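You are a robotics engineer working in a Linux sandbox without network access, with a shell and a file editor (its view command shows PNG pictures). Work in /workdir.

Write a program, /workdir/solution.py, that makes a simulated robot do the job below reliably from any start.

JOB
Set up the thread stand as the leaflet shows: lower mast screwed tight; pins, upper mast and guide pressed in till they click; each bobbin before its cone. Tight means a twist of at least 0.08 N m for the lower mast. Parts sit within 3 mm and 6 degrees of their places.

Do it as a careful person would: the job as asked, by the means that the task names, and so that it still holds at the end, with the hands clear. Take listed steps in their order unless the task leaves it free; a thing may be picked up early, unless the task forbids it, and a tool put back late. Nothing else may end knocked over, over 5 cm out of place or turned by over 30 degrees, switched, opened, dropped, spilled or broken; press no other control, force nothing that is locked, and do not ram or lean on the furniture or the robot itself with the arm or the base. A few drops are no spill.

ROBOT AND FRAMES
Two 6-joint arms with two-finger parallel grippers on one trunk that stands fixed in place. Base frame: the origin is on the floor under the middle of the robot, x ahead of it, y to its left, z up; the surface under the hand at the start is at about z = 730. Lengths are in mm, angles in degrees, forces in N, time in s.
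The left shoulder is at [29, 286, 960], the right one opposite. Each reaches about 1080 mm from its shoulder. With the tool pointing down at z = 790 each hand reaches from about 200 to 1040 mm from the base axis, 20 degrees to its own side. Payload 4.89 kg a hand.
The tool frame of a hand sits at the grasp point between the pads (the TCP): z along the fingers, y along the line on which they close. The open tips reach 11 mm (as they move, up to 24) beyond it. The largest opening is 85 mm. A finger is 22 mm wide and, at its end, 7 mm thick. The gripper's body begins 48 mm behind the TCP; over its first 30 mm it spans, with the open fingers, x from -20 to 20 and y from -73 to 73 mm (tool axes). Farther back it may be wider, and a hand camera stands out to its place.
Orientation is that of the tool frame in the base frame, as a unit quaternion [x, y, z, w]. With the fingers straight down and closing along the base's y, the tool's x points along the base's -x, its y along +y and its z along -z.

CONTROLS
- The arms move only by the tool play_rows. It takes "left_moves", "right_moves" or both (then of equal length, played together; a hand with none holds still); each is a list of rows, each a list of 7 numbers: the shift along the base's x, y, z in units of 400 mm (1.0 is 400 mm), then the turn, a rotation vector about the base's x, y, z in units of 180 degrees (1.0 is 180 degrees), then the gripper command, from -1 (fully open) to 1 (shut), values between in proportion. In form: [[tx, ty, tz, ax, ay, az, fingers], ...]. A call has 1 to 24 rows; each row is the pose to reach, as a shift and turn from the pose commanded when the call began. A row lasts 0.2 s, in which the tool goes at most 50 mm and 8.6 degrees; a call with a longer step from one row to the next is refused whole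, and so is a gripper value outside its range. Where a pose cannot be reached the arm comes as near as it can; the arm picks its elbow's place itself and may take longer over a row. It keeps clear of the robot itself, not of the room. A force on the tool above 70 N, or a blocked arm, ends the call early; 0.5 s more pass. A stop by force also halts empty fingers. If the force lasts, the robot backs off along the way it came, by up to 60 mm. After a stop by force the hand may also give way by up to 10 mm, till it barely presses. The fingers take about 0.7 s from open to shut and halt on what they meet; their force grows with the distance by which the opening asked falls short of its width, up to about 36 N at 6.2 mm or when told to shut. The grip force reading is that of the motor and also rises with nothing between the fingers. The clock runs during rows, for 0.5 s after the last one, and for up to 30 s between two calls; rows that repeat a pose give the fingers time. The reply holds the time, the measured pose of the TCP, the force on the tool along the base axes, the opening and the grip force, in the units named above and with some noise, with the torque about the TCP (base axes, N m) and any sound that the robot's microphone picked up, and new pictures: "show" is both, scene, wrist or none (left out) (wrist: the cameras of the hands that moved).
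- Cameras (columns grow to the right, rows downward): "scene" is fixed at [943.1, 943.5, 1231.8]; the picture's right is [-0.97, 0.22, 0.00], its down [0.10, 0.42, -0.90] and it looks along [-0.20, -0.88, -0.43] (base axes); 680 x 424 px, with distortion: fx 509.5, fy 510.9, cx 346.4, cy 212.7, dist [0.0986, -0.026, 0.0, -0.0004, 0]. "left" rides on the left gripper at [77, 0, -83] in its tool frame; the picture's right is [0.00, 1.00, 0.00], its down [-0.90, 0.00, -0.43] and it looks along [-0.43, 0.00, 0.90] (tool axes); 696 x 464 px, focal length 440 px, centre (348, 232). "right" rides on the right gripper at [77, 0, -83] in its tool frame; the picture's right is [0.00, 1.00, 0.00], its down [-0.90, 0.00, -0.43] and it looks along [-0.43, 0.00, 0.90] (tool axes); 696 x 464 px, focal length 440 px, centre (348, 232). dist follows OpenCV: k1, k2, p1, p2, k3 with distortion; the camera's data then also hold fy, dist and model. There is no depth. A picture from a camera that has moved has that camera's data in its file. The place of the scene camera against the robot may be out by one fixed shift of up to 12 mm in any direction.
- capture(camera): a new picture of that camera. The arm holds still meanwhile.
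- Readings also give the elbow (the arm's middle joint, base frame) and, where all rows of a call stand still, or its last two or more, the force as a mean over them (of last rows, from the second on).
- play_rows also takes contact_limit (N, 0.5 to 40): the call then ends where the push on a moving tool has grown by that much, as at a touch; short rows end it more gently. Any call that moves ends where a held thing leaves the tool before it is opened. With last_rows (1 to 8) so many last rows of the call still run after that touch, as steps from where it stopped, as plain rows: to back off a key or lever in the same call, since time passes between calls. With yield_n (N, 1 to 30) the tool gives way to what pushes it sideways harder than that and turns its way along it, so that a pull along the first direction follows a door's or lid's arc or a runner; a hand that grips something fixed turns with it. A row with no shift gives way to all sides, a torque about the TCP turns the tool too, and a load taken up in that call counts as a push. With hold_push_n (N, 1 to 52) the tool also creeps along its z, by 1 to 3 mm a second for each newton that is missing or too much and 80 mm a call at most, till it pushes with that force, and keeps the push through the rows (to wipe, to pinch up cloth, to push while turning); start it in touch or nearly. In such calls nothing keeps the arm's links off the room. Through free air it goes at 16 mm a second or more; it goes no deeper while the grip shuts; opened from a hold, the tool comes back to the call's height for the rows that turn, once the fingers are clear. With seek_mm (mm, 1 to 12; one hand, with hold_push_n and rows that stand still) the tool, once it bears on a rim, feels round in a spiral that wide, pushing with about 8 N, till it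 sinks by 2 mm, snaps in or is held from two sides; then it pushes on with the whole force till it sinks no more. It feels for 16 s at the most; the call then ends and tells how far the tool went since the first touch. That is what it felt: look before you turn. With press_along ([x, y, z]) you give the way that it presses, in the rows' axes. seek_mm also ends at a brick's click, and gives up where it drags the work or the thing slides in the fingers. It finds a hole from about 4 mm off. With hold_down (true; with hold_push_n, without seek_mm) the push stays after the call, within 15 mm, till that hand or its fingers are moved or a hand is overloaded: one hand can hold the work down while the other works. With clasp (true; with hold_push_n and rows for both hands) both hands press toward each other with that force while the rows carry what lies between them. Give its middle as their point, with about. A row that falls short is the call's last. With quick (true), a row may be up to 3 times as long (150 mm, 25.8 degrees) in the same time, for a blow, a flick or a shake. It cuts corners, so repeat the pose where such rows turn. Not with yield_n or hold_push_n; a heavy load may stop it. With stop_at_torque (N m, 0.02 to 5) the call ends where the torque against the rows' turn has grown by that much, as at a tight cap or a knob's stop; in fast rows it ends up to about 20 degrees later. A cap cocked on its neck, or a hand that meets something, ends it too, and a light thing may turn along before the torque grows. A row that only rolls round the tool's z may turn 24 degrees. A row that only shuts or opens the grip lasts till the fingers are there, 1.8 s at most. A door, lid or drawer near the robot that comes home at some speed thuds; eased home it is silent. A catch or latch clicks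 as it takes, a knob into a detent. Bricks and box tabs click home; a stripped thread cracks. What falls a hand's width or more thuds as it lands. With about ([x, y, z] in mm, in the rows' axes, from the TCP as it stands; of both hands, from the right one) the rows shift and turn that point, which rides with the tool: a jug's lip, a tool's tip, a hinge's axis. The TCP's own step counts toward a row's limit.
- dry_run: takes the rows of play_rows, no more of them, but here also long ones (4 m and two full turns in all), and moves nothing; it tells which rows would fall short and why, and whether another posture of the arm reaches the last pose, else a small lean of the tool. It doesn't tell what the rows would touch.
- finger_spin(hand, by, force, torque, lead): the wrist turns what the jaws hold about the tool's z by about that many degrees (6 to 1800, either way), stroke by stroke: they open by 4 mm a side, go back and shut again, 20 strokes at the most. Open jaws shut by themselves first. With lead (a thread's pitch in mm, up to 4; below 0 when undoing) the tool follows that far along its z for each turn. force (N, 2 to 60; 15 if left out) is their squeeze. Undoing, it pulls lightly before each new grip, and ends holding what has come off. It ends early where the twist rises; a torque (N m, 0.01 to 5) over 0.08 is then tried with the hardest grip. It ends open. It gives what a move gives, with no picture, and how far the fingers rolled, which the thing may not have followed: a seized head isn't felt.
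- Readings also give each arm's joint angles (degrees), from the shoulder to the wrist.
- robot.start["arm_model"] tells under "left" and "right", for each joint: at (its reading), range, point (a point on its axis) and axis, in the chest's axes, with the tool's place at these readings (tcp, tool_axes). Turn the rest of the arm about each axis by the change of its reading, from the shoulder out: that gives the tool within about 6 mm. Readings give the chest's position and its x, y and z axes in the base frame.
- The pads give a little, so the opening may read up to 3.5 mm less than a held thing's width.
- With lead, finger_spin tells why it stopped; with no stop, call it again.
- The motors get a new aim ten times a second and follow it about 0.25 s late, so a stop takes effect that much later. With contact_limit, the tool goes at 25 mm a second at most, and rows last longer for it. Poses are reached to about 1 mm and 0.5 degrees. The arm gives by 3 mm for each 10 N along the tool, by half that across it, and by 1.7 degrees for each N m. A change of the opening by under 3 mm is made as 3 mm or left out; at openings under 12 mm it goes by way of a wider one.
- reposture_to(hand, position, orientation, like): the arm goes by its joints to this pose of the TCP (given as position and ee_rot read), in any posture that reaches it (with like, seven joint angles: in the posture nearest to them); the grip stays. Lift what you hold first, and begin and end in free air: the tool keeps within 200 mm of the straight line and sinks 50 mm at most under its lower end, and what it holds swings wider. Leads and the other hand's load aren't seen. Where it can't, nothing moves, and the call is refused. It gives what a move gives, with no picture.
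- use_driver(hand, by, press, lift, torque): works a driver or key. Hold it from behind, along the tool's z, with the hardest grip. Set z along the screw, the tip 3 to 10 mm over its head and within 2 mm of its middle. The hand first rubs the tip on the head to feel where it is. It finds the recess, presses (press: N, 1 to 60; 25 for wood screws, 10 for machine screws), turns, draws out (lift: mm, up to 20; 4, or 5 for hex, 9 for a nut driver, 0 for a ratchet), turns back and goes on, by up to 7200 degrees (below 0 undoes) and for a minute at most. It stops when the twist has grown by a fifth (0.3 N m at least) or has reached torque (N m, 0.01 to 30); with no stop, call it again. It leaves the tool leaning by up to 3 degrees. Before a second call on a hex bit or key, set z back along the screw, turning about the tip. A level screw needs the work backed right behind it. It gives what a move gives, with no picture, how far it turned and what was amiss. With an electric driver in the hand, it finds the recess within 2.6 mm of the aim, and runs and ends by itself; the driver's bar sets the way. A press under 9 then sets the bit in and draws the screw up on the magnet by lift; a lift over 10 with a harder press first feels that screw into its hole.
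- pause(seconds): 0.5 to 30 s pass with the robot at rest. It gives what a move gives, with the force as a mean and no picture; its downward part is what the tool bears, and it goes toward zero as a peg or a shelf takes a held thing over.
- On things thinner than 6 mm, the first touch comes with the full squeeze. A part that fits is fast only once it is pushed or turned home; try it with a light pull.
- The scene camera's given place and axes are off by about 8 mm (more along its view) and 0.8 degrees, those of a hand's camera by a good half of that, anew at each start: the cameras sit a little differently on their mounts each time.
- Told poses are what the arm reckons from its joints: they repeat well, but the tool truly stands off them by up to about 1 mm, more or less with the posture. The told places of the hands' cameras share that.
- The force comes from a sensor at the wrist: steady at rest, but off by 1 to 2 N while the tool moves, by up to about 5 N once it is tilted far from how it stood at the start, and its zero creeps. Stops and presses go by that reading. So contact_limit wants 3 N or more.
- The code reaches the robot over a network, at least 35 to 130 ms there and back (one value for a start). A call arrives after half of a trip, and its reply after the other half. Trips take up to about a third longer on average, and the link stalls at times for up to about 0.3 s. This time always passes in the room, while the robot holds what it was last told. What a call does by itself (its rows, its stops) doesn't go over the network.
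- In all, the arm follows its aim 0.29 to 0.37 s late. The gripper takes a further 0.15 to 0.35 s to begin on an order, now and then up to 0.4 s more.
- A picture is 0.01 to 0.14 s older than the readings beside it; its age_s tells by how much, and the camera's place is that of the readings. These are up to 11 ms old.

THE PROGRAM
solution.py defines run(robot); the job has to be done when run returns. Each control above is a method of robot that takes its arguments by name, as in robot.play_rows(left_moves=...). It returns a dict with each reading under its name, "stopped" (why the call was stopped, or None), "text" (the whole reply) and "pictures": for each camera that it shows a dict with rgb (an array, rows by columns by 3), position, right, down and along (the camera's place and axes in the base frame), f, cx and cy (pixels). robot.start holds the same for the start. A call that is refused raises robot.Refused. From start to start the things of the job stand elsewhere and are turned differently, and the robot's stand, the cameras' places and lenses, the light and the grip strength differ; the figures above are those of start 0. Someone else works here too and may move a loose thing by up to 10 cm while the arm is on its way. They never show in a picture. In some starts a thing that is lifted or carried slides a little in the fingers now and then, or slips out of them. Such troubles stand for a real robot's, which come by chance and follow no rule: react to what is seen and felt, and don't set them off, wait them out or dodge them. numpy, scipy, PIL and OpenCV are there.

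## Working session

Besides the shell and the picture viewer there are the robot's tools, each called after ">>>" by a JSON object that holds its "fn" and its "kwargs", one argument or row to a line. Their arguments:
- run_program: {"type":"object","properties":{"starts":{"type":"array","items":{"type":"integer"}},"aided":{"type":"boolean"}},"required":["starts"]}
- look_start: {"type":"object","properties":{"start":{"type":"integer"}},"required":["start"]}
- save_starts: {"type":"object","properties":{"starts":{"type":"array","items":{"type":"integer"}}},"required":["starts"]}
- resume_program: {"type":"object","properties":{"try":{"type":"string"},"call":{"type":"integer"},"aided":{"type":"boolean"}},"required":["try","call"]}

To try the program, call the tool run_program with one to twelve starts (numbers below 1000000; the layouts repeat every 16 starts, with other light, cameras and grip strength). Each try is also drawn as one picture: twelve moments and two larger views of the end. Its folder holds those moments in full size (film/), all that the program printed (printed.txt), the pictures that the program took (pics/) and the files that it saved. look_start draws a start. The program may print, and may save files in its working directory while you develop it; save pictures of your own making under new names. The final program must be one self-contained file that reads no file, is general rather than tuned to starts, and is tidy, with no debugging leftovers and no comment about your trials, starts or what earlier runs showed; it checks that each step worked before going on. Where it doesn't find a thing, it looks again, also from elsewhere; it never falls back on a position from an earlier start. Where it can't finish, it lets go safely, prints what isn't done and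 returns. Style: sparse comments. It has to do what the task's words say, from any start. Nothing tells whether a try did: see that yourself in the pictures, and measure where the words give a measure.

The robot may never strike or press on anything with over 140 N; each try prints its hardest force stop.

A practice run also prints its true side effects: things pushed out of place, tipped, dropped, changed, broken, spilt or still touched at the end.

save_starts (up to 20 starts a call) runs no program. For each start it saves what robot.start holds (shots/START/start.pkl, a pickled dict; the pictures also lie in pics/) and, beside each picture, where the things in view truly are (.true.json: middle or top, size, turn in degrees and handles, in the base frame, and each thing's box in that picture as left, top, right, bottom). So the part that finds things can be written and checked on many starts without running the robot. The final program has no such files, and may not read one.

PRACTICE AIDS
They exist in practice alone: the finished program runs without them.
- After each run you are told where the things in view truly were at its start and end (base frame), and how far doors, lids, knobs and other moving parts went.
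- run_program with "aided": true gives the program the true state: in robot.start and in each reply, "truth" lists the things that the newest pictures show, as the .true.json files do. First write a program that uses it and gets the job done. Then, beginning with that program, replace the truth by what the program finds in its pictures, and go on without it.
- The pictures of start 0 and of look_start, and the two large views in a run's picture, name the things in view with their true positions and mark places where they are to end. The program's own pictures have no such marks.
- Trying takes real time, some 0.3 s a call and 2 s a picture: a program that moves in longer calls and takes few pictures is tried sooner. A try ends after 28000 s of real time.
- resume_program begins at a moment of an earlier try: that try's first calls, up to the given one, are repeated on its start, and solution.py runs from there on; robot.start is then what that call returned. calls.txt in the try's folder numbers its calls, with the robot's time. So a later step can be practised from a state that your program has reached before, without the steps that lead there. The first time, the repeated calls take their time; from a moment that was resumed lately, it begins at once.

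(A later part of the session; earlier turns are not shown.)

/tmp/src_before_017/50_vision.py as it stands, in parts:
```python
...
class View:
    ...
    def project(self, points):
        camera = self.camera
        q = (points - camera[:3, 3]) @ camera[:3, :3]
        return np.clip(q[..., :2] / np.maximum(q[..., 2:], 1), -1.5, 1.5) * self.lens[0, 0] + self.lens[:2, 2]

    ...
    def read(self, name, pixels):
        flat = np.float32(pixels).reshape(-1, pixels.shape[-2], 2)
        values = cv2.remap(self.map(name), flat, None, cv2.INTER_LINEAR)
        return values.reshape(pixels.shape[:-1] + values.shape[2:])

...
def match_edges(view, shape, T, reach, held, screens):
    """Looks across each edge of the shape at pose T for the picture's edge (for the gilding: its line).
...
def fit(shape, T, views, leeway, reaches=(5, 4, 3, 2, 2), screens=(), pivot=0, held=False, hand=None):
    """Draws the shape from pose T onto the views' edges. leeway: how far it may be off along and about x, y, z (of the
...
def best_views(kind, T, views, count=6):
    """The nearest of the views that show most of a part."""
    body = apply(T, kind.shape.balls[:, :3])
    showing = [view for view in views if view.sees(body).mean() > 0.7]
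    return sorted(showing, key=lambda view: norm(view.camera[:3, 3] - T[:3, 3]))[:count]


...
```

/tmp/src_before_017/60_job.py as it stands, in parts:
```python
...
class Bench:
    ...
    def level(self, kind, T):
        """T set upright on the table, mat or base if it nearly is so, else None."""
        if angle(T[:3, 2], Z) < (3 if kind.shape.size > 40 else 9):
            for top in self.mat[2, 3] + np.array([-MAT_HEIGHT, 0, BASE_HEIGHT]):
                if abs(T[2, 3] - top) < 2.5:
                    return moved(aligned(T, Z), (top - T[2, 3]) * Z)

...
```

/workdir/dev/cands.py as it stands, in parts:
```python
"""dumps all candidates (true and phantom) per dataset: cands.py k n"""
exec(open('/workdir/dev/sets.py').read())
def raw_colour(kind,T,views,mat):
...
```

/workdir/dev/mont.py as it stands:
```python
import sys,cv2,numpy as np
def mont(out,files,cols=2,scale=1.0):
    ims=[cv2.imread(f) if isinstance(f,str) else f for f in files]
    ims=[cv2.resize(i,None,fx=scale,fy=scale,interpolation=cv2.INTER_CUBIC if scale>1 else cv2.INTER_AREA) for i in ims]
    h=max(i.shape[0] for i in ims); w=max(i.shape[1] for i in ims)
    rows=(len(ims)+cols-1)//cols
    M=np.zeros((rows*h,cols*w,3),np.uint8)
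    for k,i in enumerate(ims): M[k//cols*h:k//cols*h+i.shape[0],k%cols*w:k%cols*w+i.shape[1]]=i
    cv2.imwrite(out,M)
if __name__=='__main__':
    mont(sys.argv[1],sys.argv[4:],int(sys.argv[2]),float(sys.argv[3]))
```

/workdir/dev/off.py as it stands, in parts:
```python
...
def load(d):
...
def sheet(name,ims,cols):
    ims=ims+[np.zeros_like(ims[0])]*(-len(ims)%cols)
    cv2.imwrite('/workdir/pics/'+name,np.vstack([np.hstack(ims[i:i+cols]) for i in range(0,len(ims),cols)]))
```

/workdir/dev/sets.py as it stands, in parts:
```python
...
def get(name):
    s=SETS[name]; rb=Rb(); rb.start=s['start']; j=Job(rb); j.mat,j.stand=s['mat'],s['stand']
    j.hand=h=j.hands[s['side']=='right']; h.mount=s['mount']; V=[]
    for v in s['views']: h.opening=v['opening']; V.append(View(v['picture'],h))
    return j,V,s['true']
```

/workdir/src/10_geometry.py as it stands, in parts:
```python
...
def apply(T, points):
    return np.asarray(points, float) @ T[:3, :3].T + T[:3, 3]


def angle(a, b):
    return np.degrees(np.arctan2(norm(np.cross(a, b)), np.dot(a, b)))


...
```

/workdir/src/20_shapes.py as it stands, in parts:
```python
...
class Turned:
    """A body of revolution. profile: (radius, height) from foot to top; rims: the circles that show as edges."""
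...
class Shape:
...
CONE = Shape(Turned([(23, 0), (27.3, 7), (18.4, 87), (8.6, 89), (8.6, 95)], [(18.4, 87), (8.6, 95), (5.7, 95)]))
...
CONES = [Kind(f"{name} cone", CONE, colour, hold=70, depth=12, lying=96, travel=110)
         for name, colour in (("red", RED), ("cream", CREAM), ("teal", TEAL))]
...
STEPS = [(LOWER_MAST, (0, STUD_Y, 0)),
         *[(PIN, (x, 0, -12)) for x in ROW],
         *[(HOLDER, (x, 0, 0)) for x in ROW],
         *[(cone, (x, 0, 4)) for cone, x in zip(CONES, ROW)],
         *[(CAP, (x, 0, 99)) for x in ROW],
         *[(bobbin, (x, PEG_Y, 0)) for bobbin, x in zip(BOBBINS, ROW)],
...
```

```bash
cd /workdir && cat > /tmp/a.py <<'E'
exec(open('/workdir/dev/off.py').read())
C=pickle.load(open('/tmp/cands0.pkl','rb'))+pickle.load(open('/tmp/cands1.pkl','rb'))
K={k.name:k for k,_ in STEPS}
def cm(c,k): return np.exp(-0.5*np.sum(((c['col']-k.colour)/[.8,.4,.5])**2))
for name,k in K.items():
    T=[c for c in C if c['ok'] and c['kind']==name]
    best={}
    for c in T:
        key=(c['set'],*np.round(c['at'][:2]/30)); 
        if key not in best or c['s']>best[key]['s']: best[key]=c
    T=list(best.values()); col=np.array([c['col'] for c in T])
    print(name,len(T),'supp',np.sort([c['s'] for c in T])[:5],'med %.2f'%np.median([c['s'] for c in T]),'cm',np.sort([cm(c,k) for c in T])[:4],'col',col.min(0),np.median(col,0),col.max(0))
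print()
for name,k in K.items():
    P=[c for c in C if not c['ok'] and not c['on_own'] and K[c['kind']].shape is k.shape and c['cparts']>-2.5 and c['cground']>-5]
    P.sort(key=lambda c:-c['s']*cm(c,k)**.5)
    print(name,len(P))
    for c in P[:6]:
        if c['s']*cm(c,k)**.5>.42: print('    %s s %.2f cm %.2f sc %.2f'%(c['set'],c['s'],cm(c,k),c['s']*cm(c,k)**.5),c['at'].round(),'tilt %.0f ends %.2f ground %.1f racks %.1f'%(c['tilt'],c['ends'],c['cground'],c['cracks']),c['col'])
E
python3 /tmp/a.py
```

```text
lower mast 15 supp [0.87 0.87 0.88 0.88 0.89] med 0.89 cm [0.54 0.61 0.61 0.71] col [-0.36  0.09 -0.61] [-0.11  0.17 -0.38] [ 0.43  0.26 -0.14]
pin 45 supp [0.72 0.73 0.73 0.74 0.76] med 0.80 cm [0.54 0.55 0.55 0.84] col [-0.44  0.09 -0.22] [-0.22  0.17 -0.14] [ 0.04  0.6  -0.08]
cone holder 45 supp [0.74 0.76 0.77 0.77 0.77] med 0.84 cm [0.6  0.83 0.88 0.88] col [ 0.11  0.01 -0.23] [ 0.54  0.13 -0.17] [ 0.94  0.52 -0.07]
red cone 15 supp [0.75 0.75 0.75 0.76 0.76] med 0.78 cm [0.45 0.72 0.76 0.92] col [-1.14  0.6  -0.27] [-0.64  0.96 -0.19] [-0.32  1.36 -0.13]
cream cone 15 supp [0.62 0.67 0.68 0.69 0.72] med 0.75 cm [0.92 0.95 0.95 0.96] col [ 0.35  0.09 -0.36] [ 0.51  0.18 -0.32] [ 0.69  0.24 -0.15]
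teal cone 15 supp [0.73 0.74 0.74 0.74 0.74] med 0.75 cm [0.93 0.94 0.95 0.96] col [-0.1  -0.58 -0.18] [ 0.04 -0.48 -0.16] [ 0.35 -0.42 -0.11]
cap 45 supp [0.73 0.73 0.79 0.82 0.82] med 0.86 cm [0.83 0.9  0.92 0.92] col [-1.24  0.12 -0.26] [-0.81  0.18 -0.13] [-0.5   0.25 -0.06]
red bobbin 15 supp [0.82 0.82 0.84 0.87 0.87] med 0.90 cm [0.8  0.82 0.87 0.88] col [-0.78  0.69 -0.22] [-0.51  0.94 -0.19] [-0.24  1.13 -0.15]
cream bobbin 15 supp [0.8  0.8  0.82 0.83 0.83] med 0.86 cm [0.89 0.92 0.94 0.95] col [ 0.28  0.03 -0.28] [ 0.49  0.14 -0.19] [ 0.64  0.17 -0.1 ]
teal bobbin 15 supp [0.79 0.8  0.8  0.8  0.85] med 0.88 cm [0.79 0.88 0.94 0.95] col [-0.1  -0.53 -0.15] [ 0.07 -0.44 -0.14] [ 0.18 -0.17 -0.1 ]
upper mast 15 supp [0.76 0.8  0.81 0.82 0.82] med 0.83 cm [0.81 0.92 0.92 0.92] col [-0.52  0.08 -0.15] [-0.19  0.11 -0.11] [ 0.21  0.16 -0.08]
guide 15 supp [0.82 0.83 0.83 0.84 0.84] med 0.86 cm [0.77 0.97 0.97 0.98] col [-0.27  0.08 -0.21] [ 0.16  0.11 -0.12] [ 0.44  0.17 -0.1 ]

lower mast 28
    011_start0 s 0.70 cm 0.90 sc 0.66 [-406. -136.   14.] tilt 101 ends 0.44 ground -3.3 racks 27.5 [ 0.31  0.16 -0.23]
    010_start42 s 0.62 cm 0.87 sc 0.58 [-399. -136.   17.] tilt 91 ends 0.42 ground 4.7 racks 15.3 [ 0.39  0.12 -0.2 ]
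    010_start35 s 0.55 cm 0.96 sc 0.54 [-400. -137.   16.] tilt 99 ends 0.35 ground 1.8 racks 22.8 [ 0.17  0.09 -0.14]
    010_start34 s 0.55 cm 0.91 sc 0.53 [ 340. -163.   13.] tilt 92 ends 0.37 ground 0.6 racks -0.9 [ 0.02  0.24 -0.32]
    018_start54 s 0.55 cm 0.93 sc 0.53 [-403. -139.   12.] tilt 98 ends 0.37 ground -1.4 racks 25.8 [-0.1   0.22 -0.29]
    017_start49 s 0.53 cm 0.95 sc 0.52 [-402. -137.   14.] tilt 96 ends 0.40 ground 2.6 racks 60.0 [ 0.05  0.2  -0.27]
pin 142
    010_start37 s 0.83 cm 0.93 sc 0.80 [ 214. -160.    2.] tilt 90 ends 0.72 ground -1.3 racks -2.1 [ 0.19  0.15 -0.27]
    010_start35 s 0.85 cm 0.82 sc 0.77 [423.  -3.   3.] tilt 91 ends 0.78 ground -0.6 racks -1.6 [ 0.31  0.17 -0.36]
    010_start35 s 0.82 cm 0.84 sc 0.75 [258. 161.   3.] tilt 93 ends 0.67 ground -3.5 racks -0.8 [ 0.32  0.16 -0.34]
    010_start38 s 0.73 cm 0.84 sc 0.67 [  85. -159.    0.] tilt 92 ends 0.60 ground -4.2 racks -2.1 [ 0.29  0.12 -0.35]
    017_start49 s 0.73 cm 0.80 sc 0.66 [  38. -160.    2.] tilt 90 ends 0.75 ground -1.5 racks -2.2 [ 0.26  0.23 -0.4 ]
    015_start1 s 0.68 cm 0.91 sc 0.65 [  37. -162.   -0.] tilt 91 ends 0.68 ground -4.6 racks -1.3 [ 0.21  0.1  -0.28]
cone holder 20
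    010_start44 s 0.51 cm 0.93 sc 0.49 [-218.  264.   10.] tilt 114 ends 0.00 ground -2.0 racks 60.0 [ 0.46  0.23 -0.28]
    010_start42 s 0.50 cm 0.96 sc 0.49 [-408. -136.   19.] tilt 108 ends 0.00 ground 0.3 racks 60.0 [ 0.4   0.18 -0.27]
    010_start35 s 0.49 cm 0.97 sc 0.48 [-408. -140.   19.] tilt 110 ends 0.00 ground -0.9 racks 24.7 [ 0.31  0.11 -0.17]
    010_start35 s 0.47 cm 0.97 sc 0.47 [-334. -138.   18.] tilt 113 ends 0.00 ground -2.7 racks 8.1 [ 0.33  0.08 -0.12]
    010_start37 s 0.49 cm 0.91 sc 0.47 [-223.  185.    7.] tilt 106 ends 0.00 ground -3.6 racks 35.3 [ 0.27  0.22 -0.26]
    011_start0 s 0.46 cm 0.96 sc 0.45 [-408. -139.   18.] tilt 110 ends 0.00 ground -1.7 racks 60.0 [ 0.29  0.1  -0.15]
red cone 15
cream cone 15
    010_start43 s 0.64 cm 0.82 sc 0.58 [ 402. -121.   23.] tilt 102 ends 0.00 ground -3.7 racks 0.1 [ 0.12  0.04 -0.06]
    010_start34 s 0.54 cm 0.90 sc 0.52 [ 402. -118.   22.] tilt 101 ends 0.00 ground -3.8 racks 22.8 [ 0.37  0.05 -0.08]
    016_start13 s 0.52 cm 0.95 sc 0.50 [ 399. -126.   23.] tilt 93 ends 0.00 ground -3.1 racks 1.9 [ 0.25  0.12 -0.17]
    011_start0 s 0.51 cm 0.90 sc 0.49 [-392. -138.   22.] tilt 94 ends 0.00 ground -2.9 racks 60.0 [ 0.18  0.25 -0.35]
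teal cone 15
    010_start43 s 0.64 cm 0.49 sc 0.45 [ 402. -121.   23.] tilt 102 ends 0.00 ground -3.7 racks 0.1 [ 0.12  0.04 -0.06]
cap 55
    010_start35 s 0.51 cm 1.00 sc 0.51 [ 73. -81.  26.] tilt 107 ends 0.00 ground -0.9 racks -4.8 [-0.72  0.17 -0.17]
    018_start56 s 0.50 cm 1.00 sc 0.50 [-73. -84.  23.] tilt 111 ends 0.00 ground -3.7 racks -4.6 [-0.78  0.17 -0.13]
    010_start37 s 0.50 cm 0.99 sc 0.50 [ 74. -83.  25.] tilt 109 ends 0.00 ground -2.0 racks -5.3 [-0.85  0.19 -0.16]
    010_start35 s 0.49 cm 1.00 sc 0.49 [-80. -81.  25.] tilt 107 ends 0.00 ground -1.8 racks -3.9 [-0.76  0.19 -0.17]
    010_start35 s 0.49 cm 0.99 sc 0.49 [-13. -81.  27.] tilt 107 ends 0.00 ground 0.6 racks 0.5 [-0.82  0.2  -0.17]
    010_start44 s 0.58 cm 0.68 sc 0.48 [ 388. -177.    2.] tilt 110 ends 0.00 ground -1.0 racks 60.0 [-0.34  0.36 -0.42]
red bobbin 129
    010_start43 s 0.70 cm 0.81 sc 0.63 [-218.  310.    1.] tilt 93 ends 0.00 ground -0.3 racks 60.0 [-0.27  0.71 -0.3 ]
cream bobbin 129
    010_start35 s 0.82 cm 0.95 sc 0.80 [-371. -140.   10.] tilt 84 ends 0.00 ground -0.4 racks 24.8 [ 0.59  0.09 -0.15]
    016_start13 s 0.81 cm 0.94 sc 0.78 [-335. -142.   12.] tilt 90 ends 0.00 ground 2.7 racks 17.3 [ 0.74  0.14 -0.25]
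    010_start35 s 0.76 cm 0.95 sc 0.74 [-390. -133.   12.] tilt 97 ends 0.00 ground 1.8 racks 23.0 [ 0.62  0.1  -0.17]
    010_start40 s 0.75 cm 0.95 sc 0.73 [426. 113.   8.] tilt 91 ends 0.00 ground -1.5 racks 60.0 [ 0.33  0.23 -0.37]
    015_start1 s 0.75 cm 0.94 sc 0.73 [423.  49.  10.] tilt 88 ends 0.00 ground -0.1 racks 60.0 [ 0.2   0.11 -0.24]
    017_start49 s 0.74 cm 0.96 sc 0.73 [425. -44.   8.] tilt 94 ends 0.00 ground -2.1 racks 60.0 [ 0.23  0.18 -0.29]
teal bobbin 129
    010_start35 s 0.82 cm 0.35 sc 0.49 [-371. -140.   10.] tilt 84 ends 0.00 ground -0.4 racks 24.8 [ 0.59  0.09 -0.15]
    010_start32 s 0.66 cm 0.53 sc 0.48 [-414. -140.    6.] tilt 82 ends 0.00 ground -3.9 racks 60.0 [ 0.08  0.01 -0.02]
    015_start1 s 0.75 cm 0.39 sc 0.47 [423.  49.  10.] tilt 88 ends 0.00 ground -0.1 racks 60.0 [ 0.2   0.11 -0.24]
    011_start0 s 0.70 cm 0.44 sc 0.46 [440. -58.  -4.] tilt 4 ends 0.00 ground -1.4 racks -2.0 [ 0.22  0.08 -0.12]
    018_start54 s 0.66 cm 0.45 sc 0.44 [-332. -143.   12.] tilt 82 ends 0.00 ground 2.2 racks 24.5 [ 0.52  0.03 -0.14]
    010_start35 s 0.76 cm 0.34 sc 0.44 [-390. -133.   12.] tilt 97 ends 0.00 ground 1.8 racks 23.0 [ 0.62  0.1  -0.17]
upper mast 103
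    010_start34 s 0.55 cm 0.98 sc 0.54 [ 321. -138.   61.] tilt 2 ends 0.43 ground -0.1 racks 4.1 [ 0.12  0.2  -0.17]
    010_start40 s 0.62 cm 0.77 sc 0.54 [427.  26.   7.] tilt 88 ends 0.56 ground 2.0 racks 29.0 [ 0.32  0.24 -0.4 ]
    010_start43 s 0.57 cm 0.90 sc 0.54 [424.  43.   3.] tilt 93 ends 0.56 ground -2.8 racks 60.0 [ 0.22  0.14 -0.3 ]
    010_start38 s 0.57 cm 0.88 sc 0.53 [423.  99.   0.] tilt 89 ends 0.58 ground -3.6 racks 60.0 [ 0.21  0.15 -0.33]
    015_start1 s 0.55 cm 0.93 sc 0.53 [424.  32.   8.] tilt 91 ends 0.53 ground 3.6 racks 60.0 [ 0.18  0.12 -0.26]
    017_start49 s 0.59 cm 0.77 sc 0.52 [266. 159.   0.] tilt 92 ends 0.53 ground -4.7 racks -1.0 [ 0.35  0.23 -0.39]
guide 51
    010_start43 s 0.52 cm 0.79 sc 0.46 [ 67. 173.  23.] tilt 166 ends 0.00 ground 8.0 racks 18.8 [ 0.23  0.32 -0.35]
    010_start43 s 0.49 cm 0.85 sc 0.45 [ 50. 173.  22.] tilt 164 ends 0.00 ground 6.2 racks 20.4 [ 0.35  0.29 -0.31]
    018_start56 s 0.50 cm 0.83 sc 0.45 [ 70. 172.  19.] tilt 163 ends 0.00 ground 2.8 racks 21.2 [ 0.2   0.29 -0.33]
    018_start56 s 0.52 cm 0.67 sc 0.42 [ 2. -5. 20.] tilt 3 ends 0.00 ground -4.9 racks -2.2 [-0.39  0.2  -0.2 ]
    010_start40 s 0.47 cm 0.81 sc 0.42 [ 422. -128.   17.] tilt 170 ends 0.00 ground -3.4 racks 60.0 [ 0.07  0.23 -0.37]
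```

```bash
cd /workdir && cat > /tmp/a.py <<'E'
exec(open('/workdir/dev/sets.py').read())
C=pickle.load(open('/tmp/cands0.pkl','rb'))+pickle.load(open('/tmp/cands1.pkl','rb'))
ims=[]
def show(v,shape,T,half=55,k=4):
    im=cv2.resize(v.picture['rgb'][...,::-1],None,fx=k,fy=k,interpolation=cv2.INTER_CUBIC)
    p,pull,miss,st=match_edges(v,shape,T,2,False,[])
    q=st*np.exp(-.5*miss**2)
    for (x,y),s in zip((v.project(p)+.5)*k-.5,q): cv2.circle(im,(int(x),int(y)),2,(0,int(255*s),int(255*(1-s))),-1)
    c=(v.project(apply(T,shape.middle))+.5)*k
    im=cv2.getRectSubPix(im,(2*half*k,2*half*k),(float(c[0]),float(c[1]))); cv2.putText(im,'%.2f'%q.mean(),(5,20),0,.7,(255,255,255),2); return im
for name,i in (('cream cone',0),('cream cone',1),('teal cone',0)):
    best={}
    for c in C:
        if c['ok'] and c['kind']==name and c['s']>best.get(c['set'],dict(s=0))['s']: best[c['set']]=c
    c=sorted(best.values(),key=lambda c:c['s'])[i]; print(c['set'],c['s'],c['at'])
    j,V,_=get(c['set'])
    ims+=[show(v,CONE,c['T']) for v in (best_views(CONES[0],c['T'],V)*2)[:4]]
sheet('a.png',ims,4)
E
python3 /tmp/a.py
```

```text
010_start32 0.6222346346100062 [-279.88 -115.95   54.07]
010_start42 0.6682609382235829 [-293.62   35.98   56.45]
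011_start0 0.7295650897578561 [-196.14   26.78   55.29]
```

View /workdir/pics/a.png

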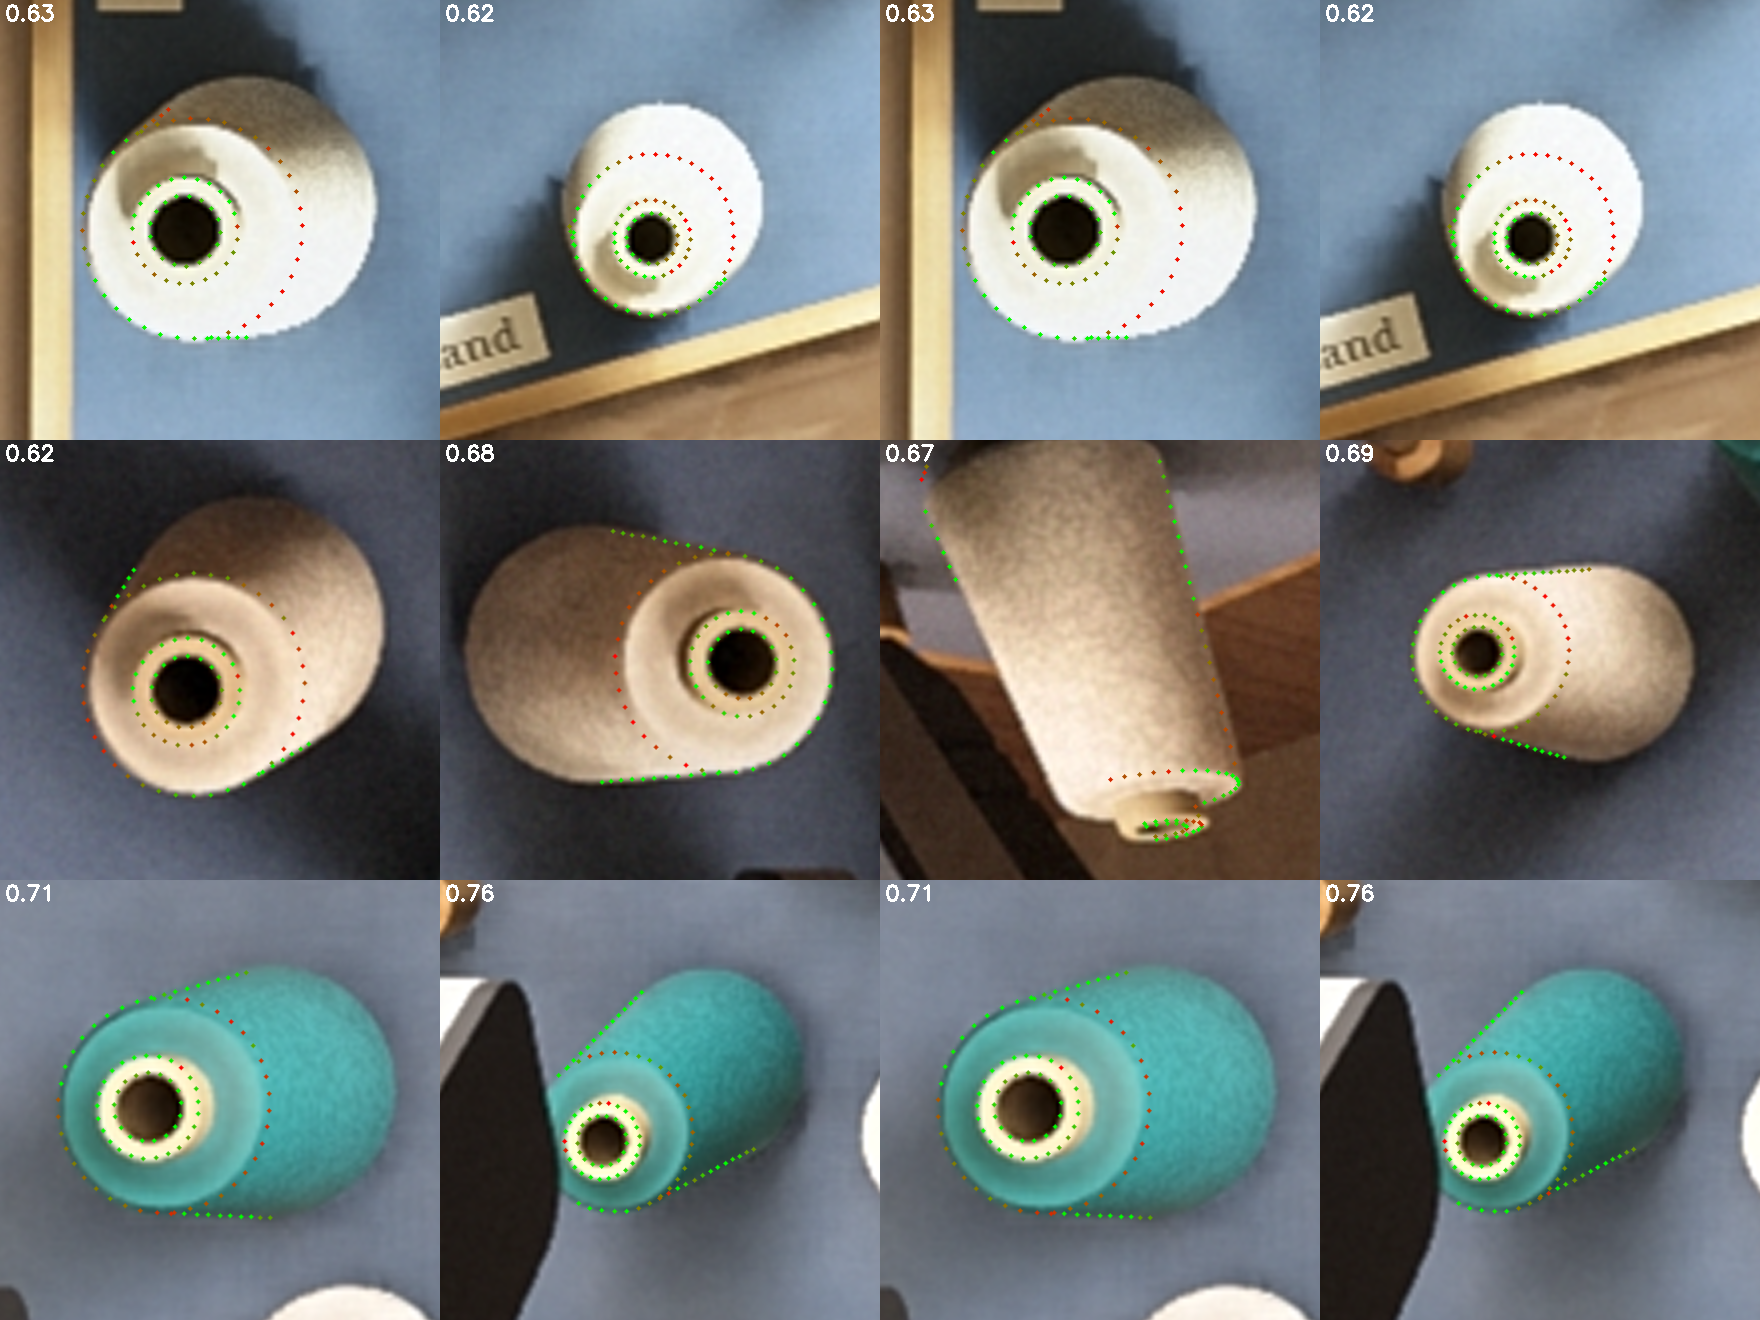

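```bash
cd /workdir && cat > /tmp/a.py <<'E'
exec(open('/workdir/dev/sets.py').read())
C=pickle.load(open('/tmp/cands0.pkl','rb'))+pickle.load(open('/tmp/cands1.pkl','rb'))
data=[]
for name in ('red cone','cream cone','teal cone'):
    best={}
    for c in C:
        if c['ok'] and c['kind']==name and c['s']>best.get(c['set'],dict(s=0))['s']: best[c['set']]=c
    for c in best.values():
        j,V,_=get(c['set']); near=best_views(CONES[0],c['T'],V)
        T=j.level(CONES[0],c['T'])
        if T is None: continue
        top=Shape(Turned([(8.6,89),(8.6,95)],[(8.6,95),(5.7,95)]))
        T,s=fit(top,T,near,(3,3,.3,.05,.05,1))
        data.append((name,T,near))
def one(r,z):
    sh=Shape(Turned([(20,0),(r,z),(17.5,87)] if z<50 else [(20,0),(26.5,7),(r,z),(8.6,89),(8.6,95)],[(r,z)])); sh.pieces[0].walls=[]
    out={}
    for name,T,near in data:
        q=[]
        for v in near:
            p,pull,miss,st=match_edges(v,sh,T,2,False,[]); q+=list(st*np.exp(-.5*miss**2))
        out.setdefault(name,[]).append(np.mean(q))
    return [np.mean(x) for x in out.values()]
for z in (1,3,5,7,9,11):
    print(z,' | '.join('%.1f '%r+' '.join('%.2f'%x for x in one(r,z)) for r in (25.5,26,26.5,27,27.5)))
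for z in (84,85,86,87,88,89):
    print(z,' | '.join('%.1f '%r+' '.join('%.2f'%x for x in one(r,z)) for r in (16.8,17.2,17.6,18,18.4)))
E
python3 /tmp/a.py
```

```text
1 25.5 0.50 0.52 0.56 | 26.0 0.57 0.55 0.56 | 26.5 0.62 0.57 0.56 | 27.0 0.62 0.57 0.57 | 27.5 0.56 0.54 0.54
3 25.5 0.51 0.52 0.59 | 26.0 0.59 0.57 0.59 | 26.5 0.65 0.61 0.58 | 27.0 0.65 0.62 0.57 | 27.5 0.58 0.59 0.54
5 25.5 0.54 0.49 0.60 | 26.0 0.64 0.56 0.63 | 26.5 0.70 0.63 0.63 | 27.0 0.67 0.66 0.59 | 27.5 0.56 0.63 0.54
7 25.5 0.54 0.47 0.60 | 26.0 0.70 0.58 0.69 | 26.5 0.79 0.67 0.71 | 27.0 0.73 0.70 0.66 | 27.5 0.58 0.65 0.55
9 25.5 0.47 0.38 0.50 | 26.0 0.71 0.55 0.67 | 26.5 0.87 0.75 0.80 | 27.0 0.85 0.84 0.79 | 27.5 0.66 0.76 0.64
11 25.5 0.38 0.28 0.37 | 26.0 0.61 0.40 0.53 | 26.5 0.81 0.61 0.72 | 27.0 0.86 0.80 0.81 | 27.5 0.73 0.83 0.73
84 16.8 0.51 0.39 0.46 | 17.2 0.50 0.38 0.44 | 17.6 0.46 0.39 0.43 | 18.0 0.42 0.41 0.45 | 18.4 0.45 0.45 0.49
85 16.8 0.55 0.41 0.51 | 17.2 0.55 0.41 0.49 | 17.6 0.49 0.42 0.48 | 18.0 0.45 0.45 0.48 | 18.4 0.50 0.50 0.51
86 16.8 0.59 0.42 0.59 | 17.2 0.61 0.45 0.59 | 17.6 0.56 0.48 0.55 | 18.0 0.52 0.52 0.53 | 18.4 0.55 0.54 0.54
87 16.8 0.67 0.47 0.71 | 17.2 0.71 0.55 0.73 | 17.6 0.65 0.59 0.66 | 18.0 0.59 0.58 0.58 | 18.4 0.56 0.54 0.54
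88 16.8 0.72 0.54 0.78 | 17.2 0.80 0.65 0.82 | 17.6 0.74 0.65 0.73 | 18.0 0.64 0.58 0.61 | 18.4 0.54 0.48 0.50
89 16.8 0.68 0.54 0.71 | 17.2 0.77 0.62 0.76 | 17.6 0.75 0.61 0.72 | 18.0 0.66 0.53 0.60 | 18.4 0.53 0.44 0.46
```

```bash
cd /workdir && cat > /tmp/a.py <<'E'
exec(open('/workdir/dev/sets.py').read())
C=pickle.load(open('/tmp/cands0.pkl','rb'))+pickle.load(open('/tmp/cands1.pkl','rb'))
data=[]
for name in ('red cone','cream cone','teal cone'):
    best={}
    for c in C:
        if c['ok'] and c['kind']==name and c['s']>best.get(c['set'],dict(s=0))['s']: best[c['set']]=c
    for c in best.values():
        j,V,_=get(c['set']); near=best_views(CONES[0],c['T'],V)
        data.append((name,c['T'],near,j))
def mk(r0,z0,r1,z1,rt=8.6,rh=5.7): return Shape(Turned([(23,0),(r0,z0),(r1,z1),(rt,89),(rt,95)],[(r0,z0),(r1,z1),(rt,95),(rh,95)]))
for args in [(26.9,10,17.3,88.3),(27.1,10,17.5,88.2),(26.9,9.5,17.3,88),(27,10,17.4,88,8.4,5.5),(27,10,17.4,88,8.8,5.5),(27,10,17.4,88,8.6,5.3)]:
    sh=mk(*args); s=[];dz=[];tl=[]
    for name,T,near,j in data:
        T2,q=fit(sh,T,near,(4,4,3,6,6,4),(5,4,3,2),[],sh.middle[2]); s.append(q); dz.append(T2[2,3]-j.mat[2,3]); tl.append(angle(T2[:3,2],Z))
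    print(args,np.sort(s)[:6],np.median(s).round(3),np.percentile(dz,[20,50,80]),np.percentile(tl,[50,80]))
E
python3 /tmp/a.py
```

```text
(26.9, 10, 17.3, 88.3) [0.66 0.71 0.71 0.72 0.73 0.74] 0.847 [0.04 0.47 0.85] [0.13 0.25]
(27.1, 10, 17.5, 88.2) [0.69 0.72 0.74 0.74 0.74 0.78] 0.846 [0.1  0.47 0.87] [0.13 0.25]
(26.9, 9.5, 17.3, 88) [0.66 0.7  0.71 0.72 0.73 0.74] 0.848 [0.17 0.65 0.96] [0.14 0.25]
(27, 10, 17.4, 88, 8.4, 5.5) [0.68 0.73 0.73 0.73 0.73 0.78] 0.843 [0.16 0.57 1.03] [0.13 0.24]
(27, 10, 17.4, 88, 8.8, 5.5) [0.68 0.72 0.73 0.73 0.74 0.77] 0.852 [0.09 0.52 0.9 ] [0.15 0.25]
(27, 10, 17.4, 88, 8.6, 5.3) [0.68 0.73 0.73 0.74 0.74 0.78] 0.853 [0.14 0.54 0.92] [0.13 0.24]
```

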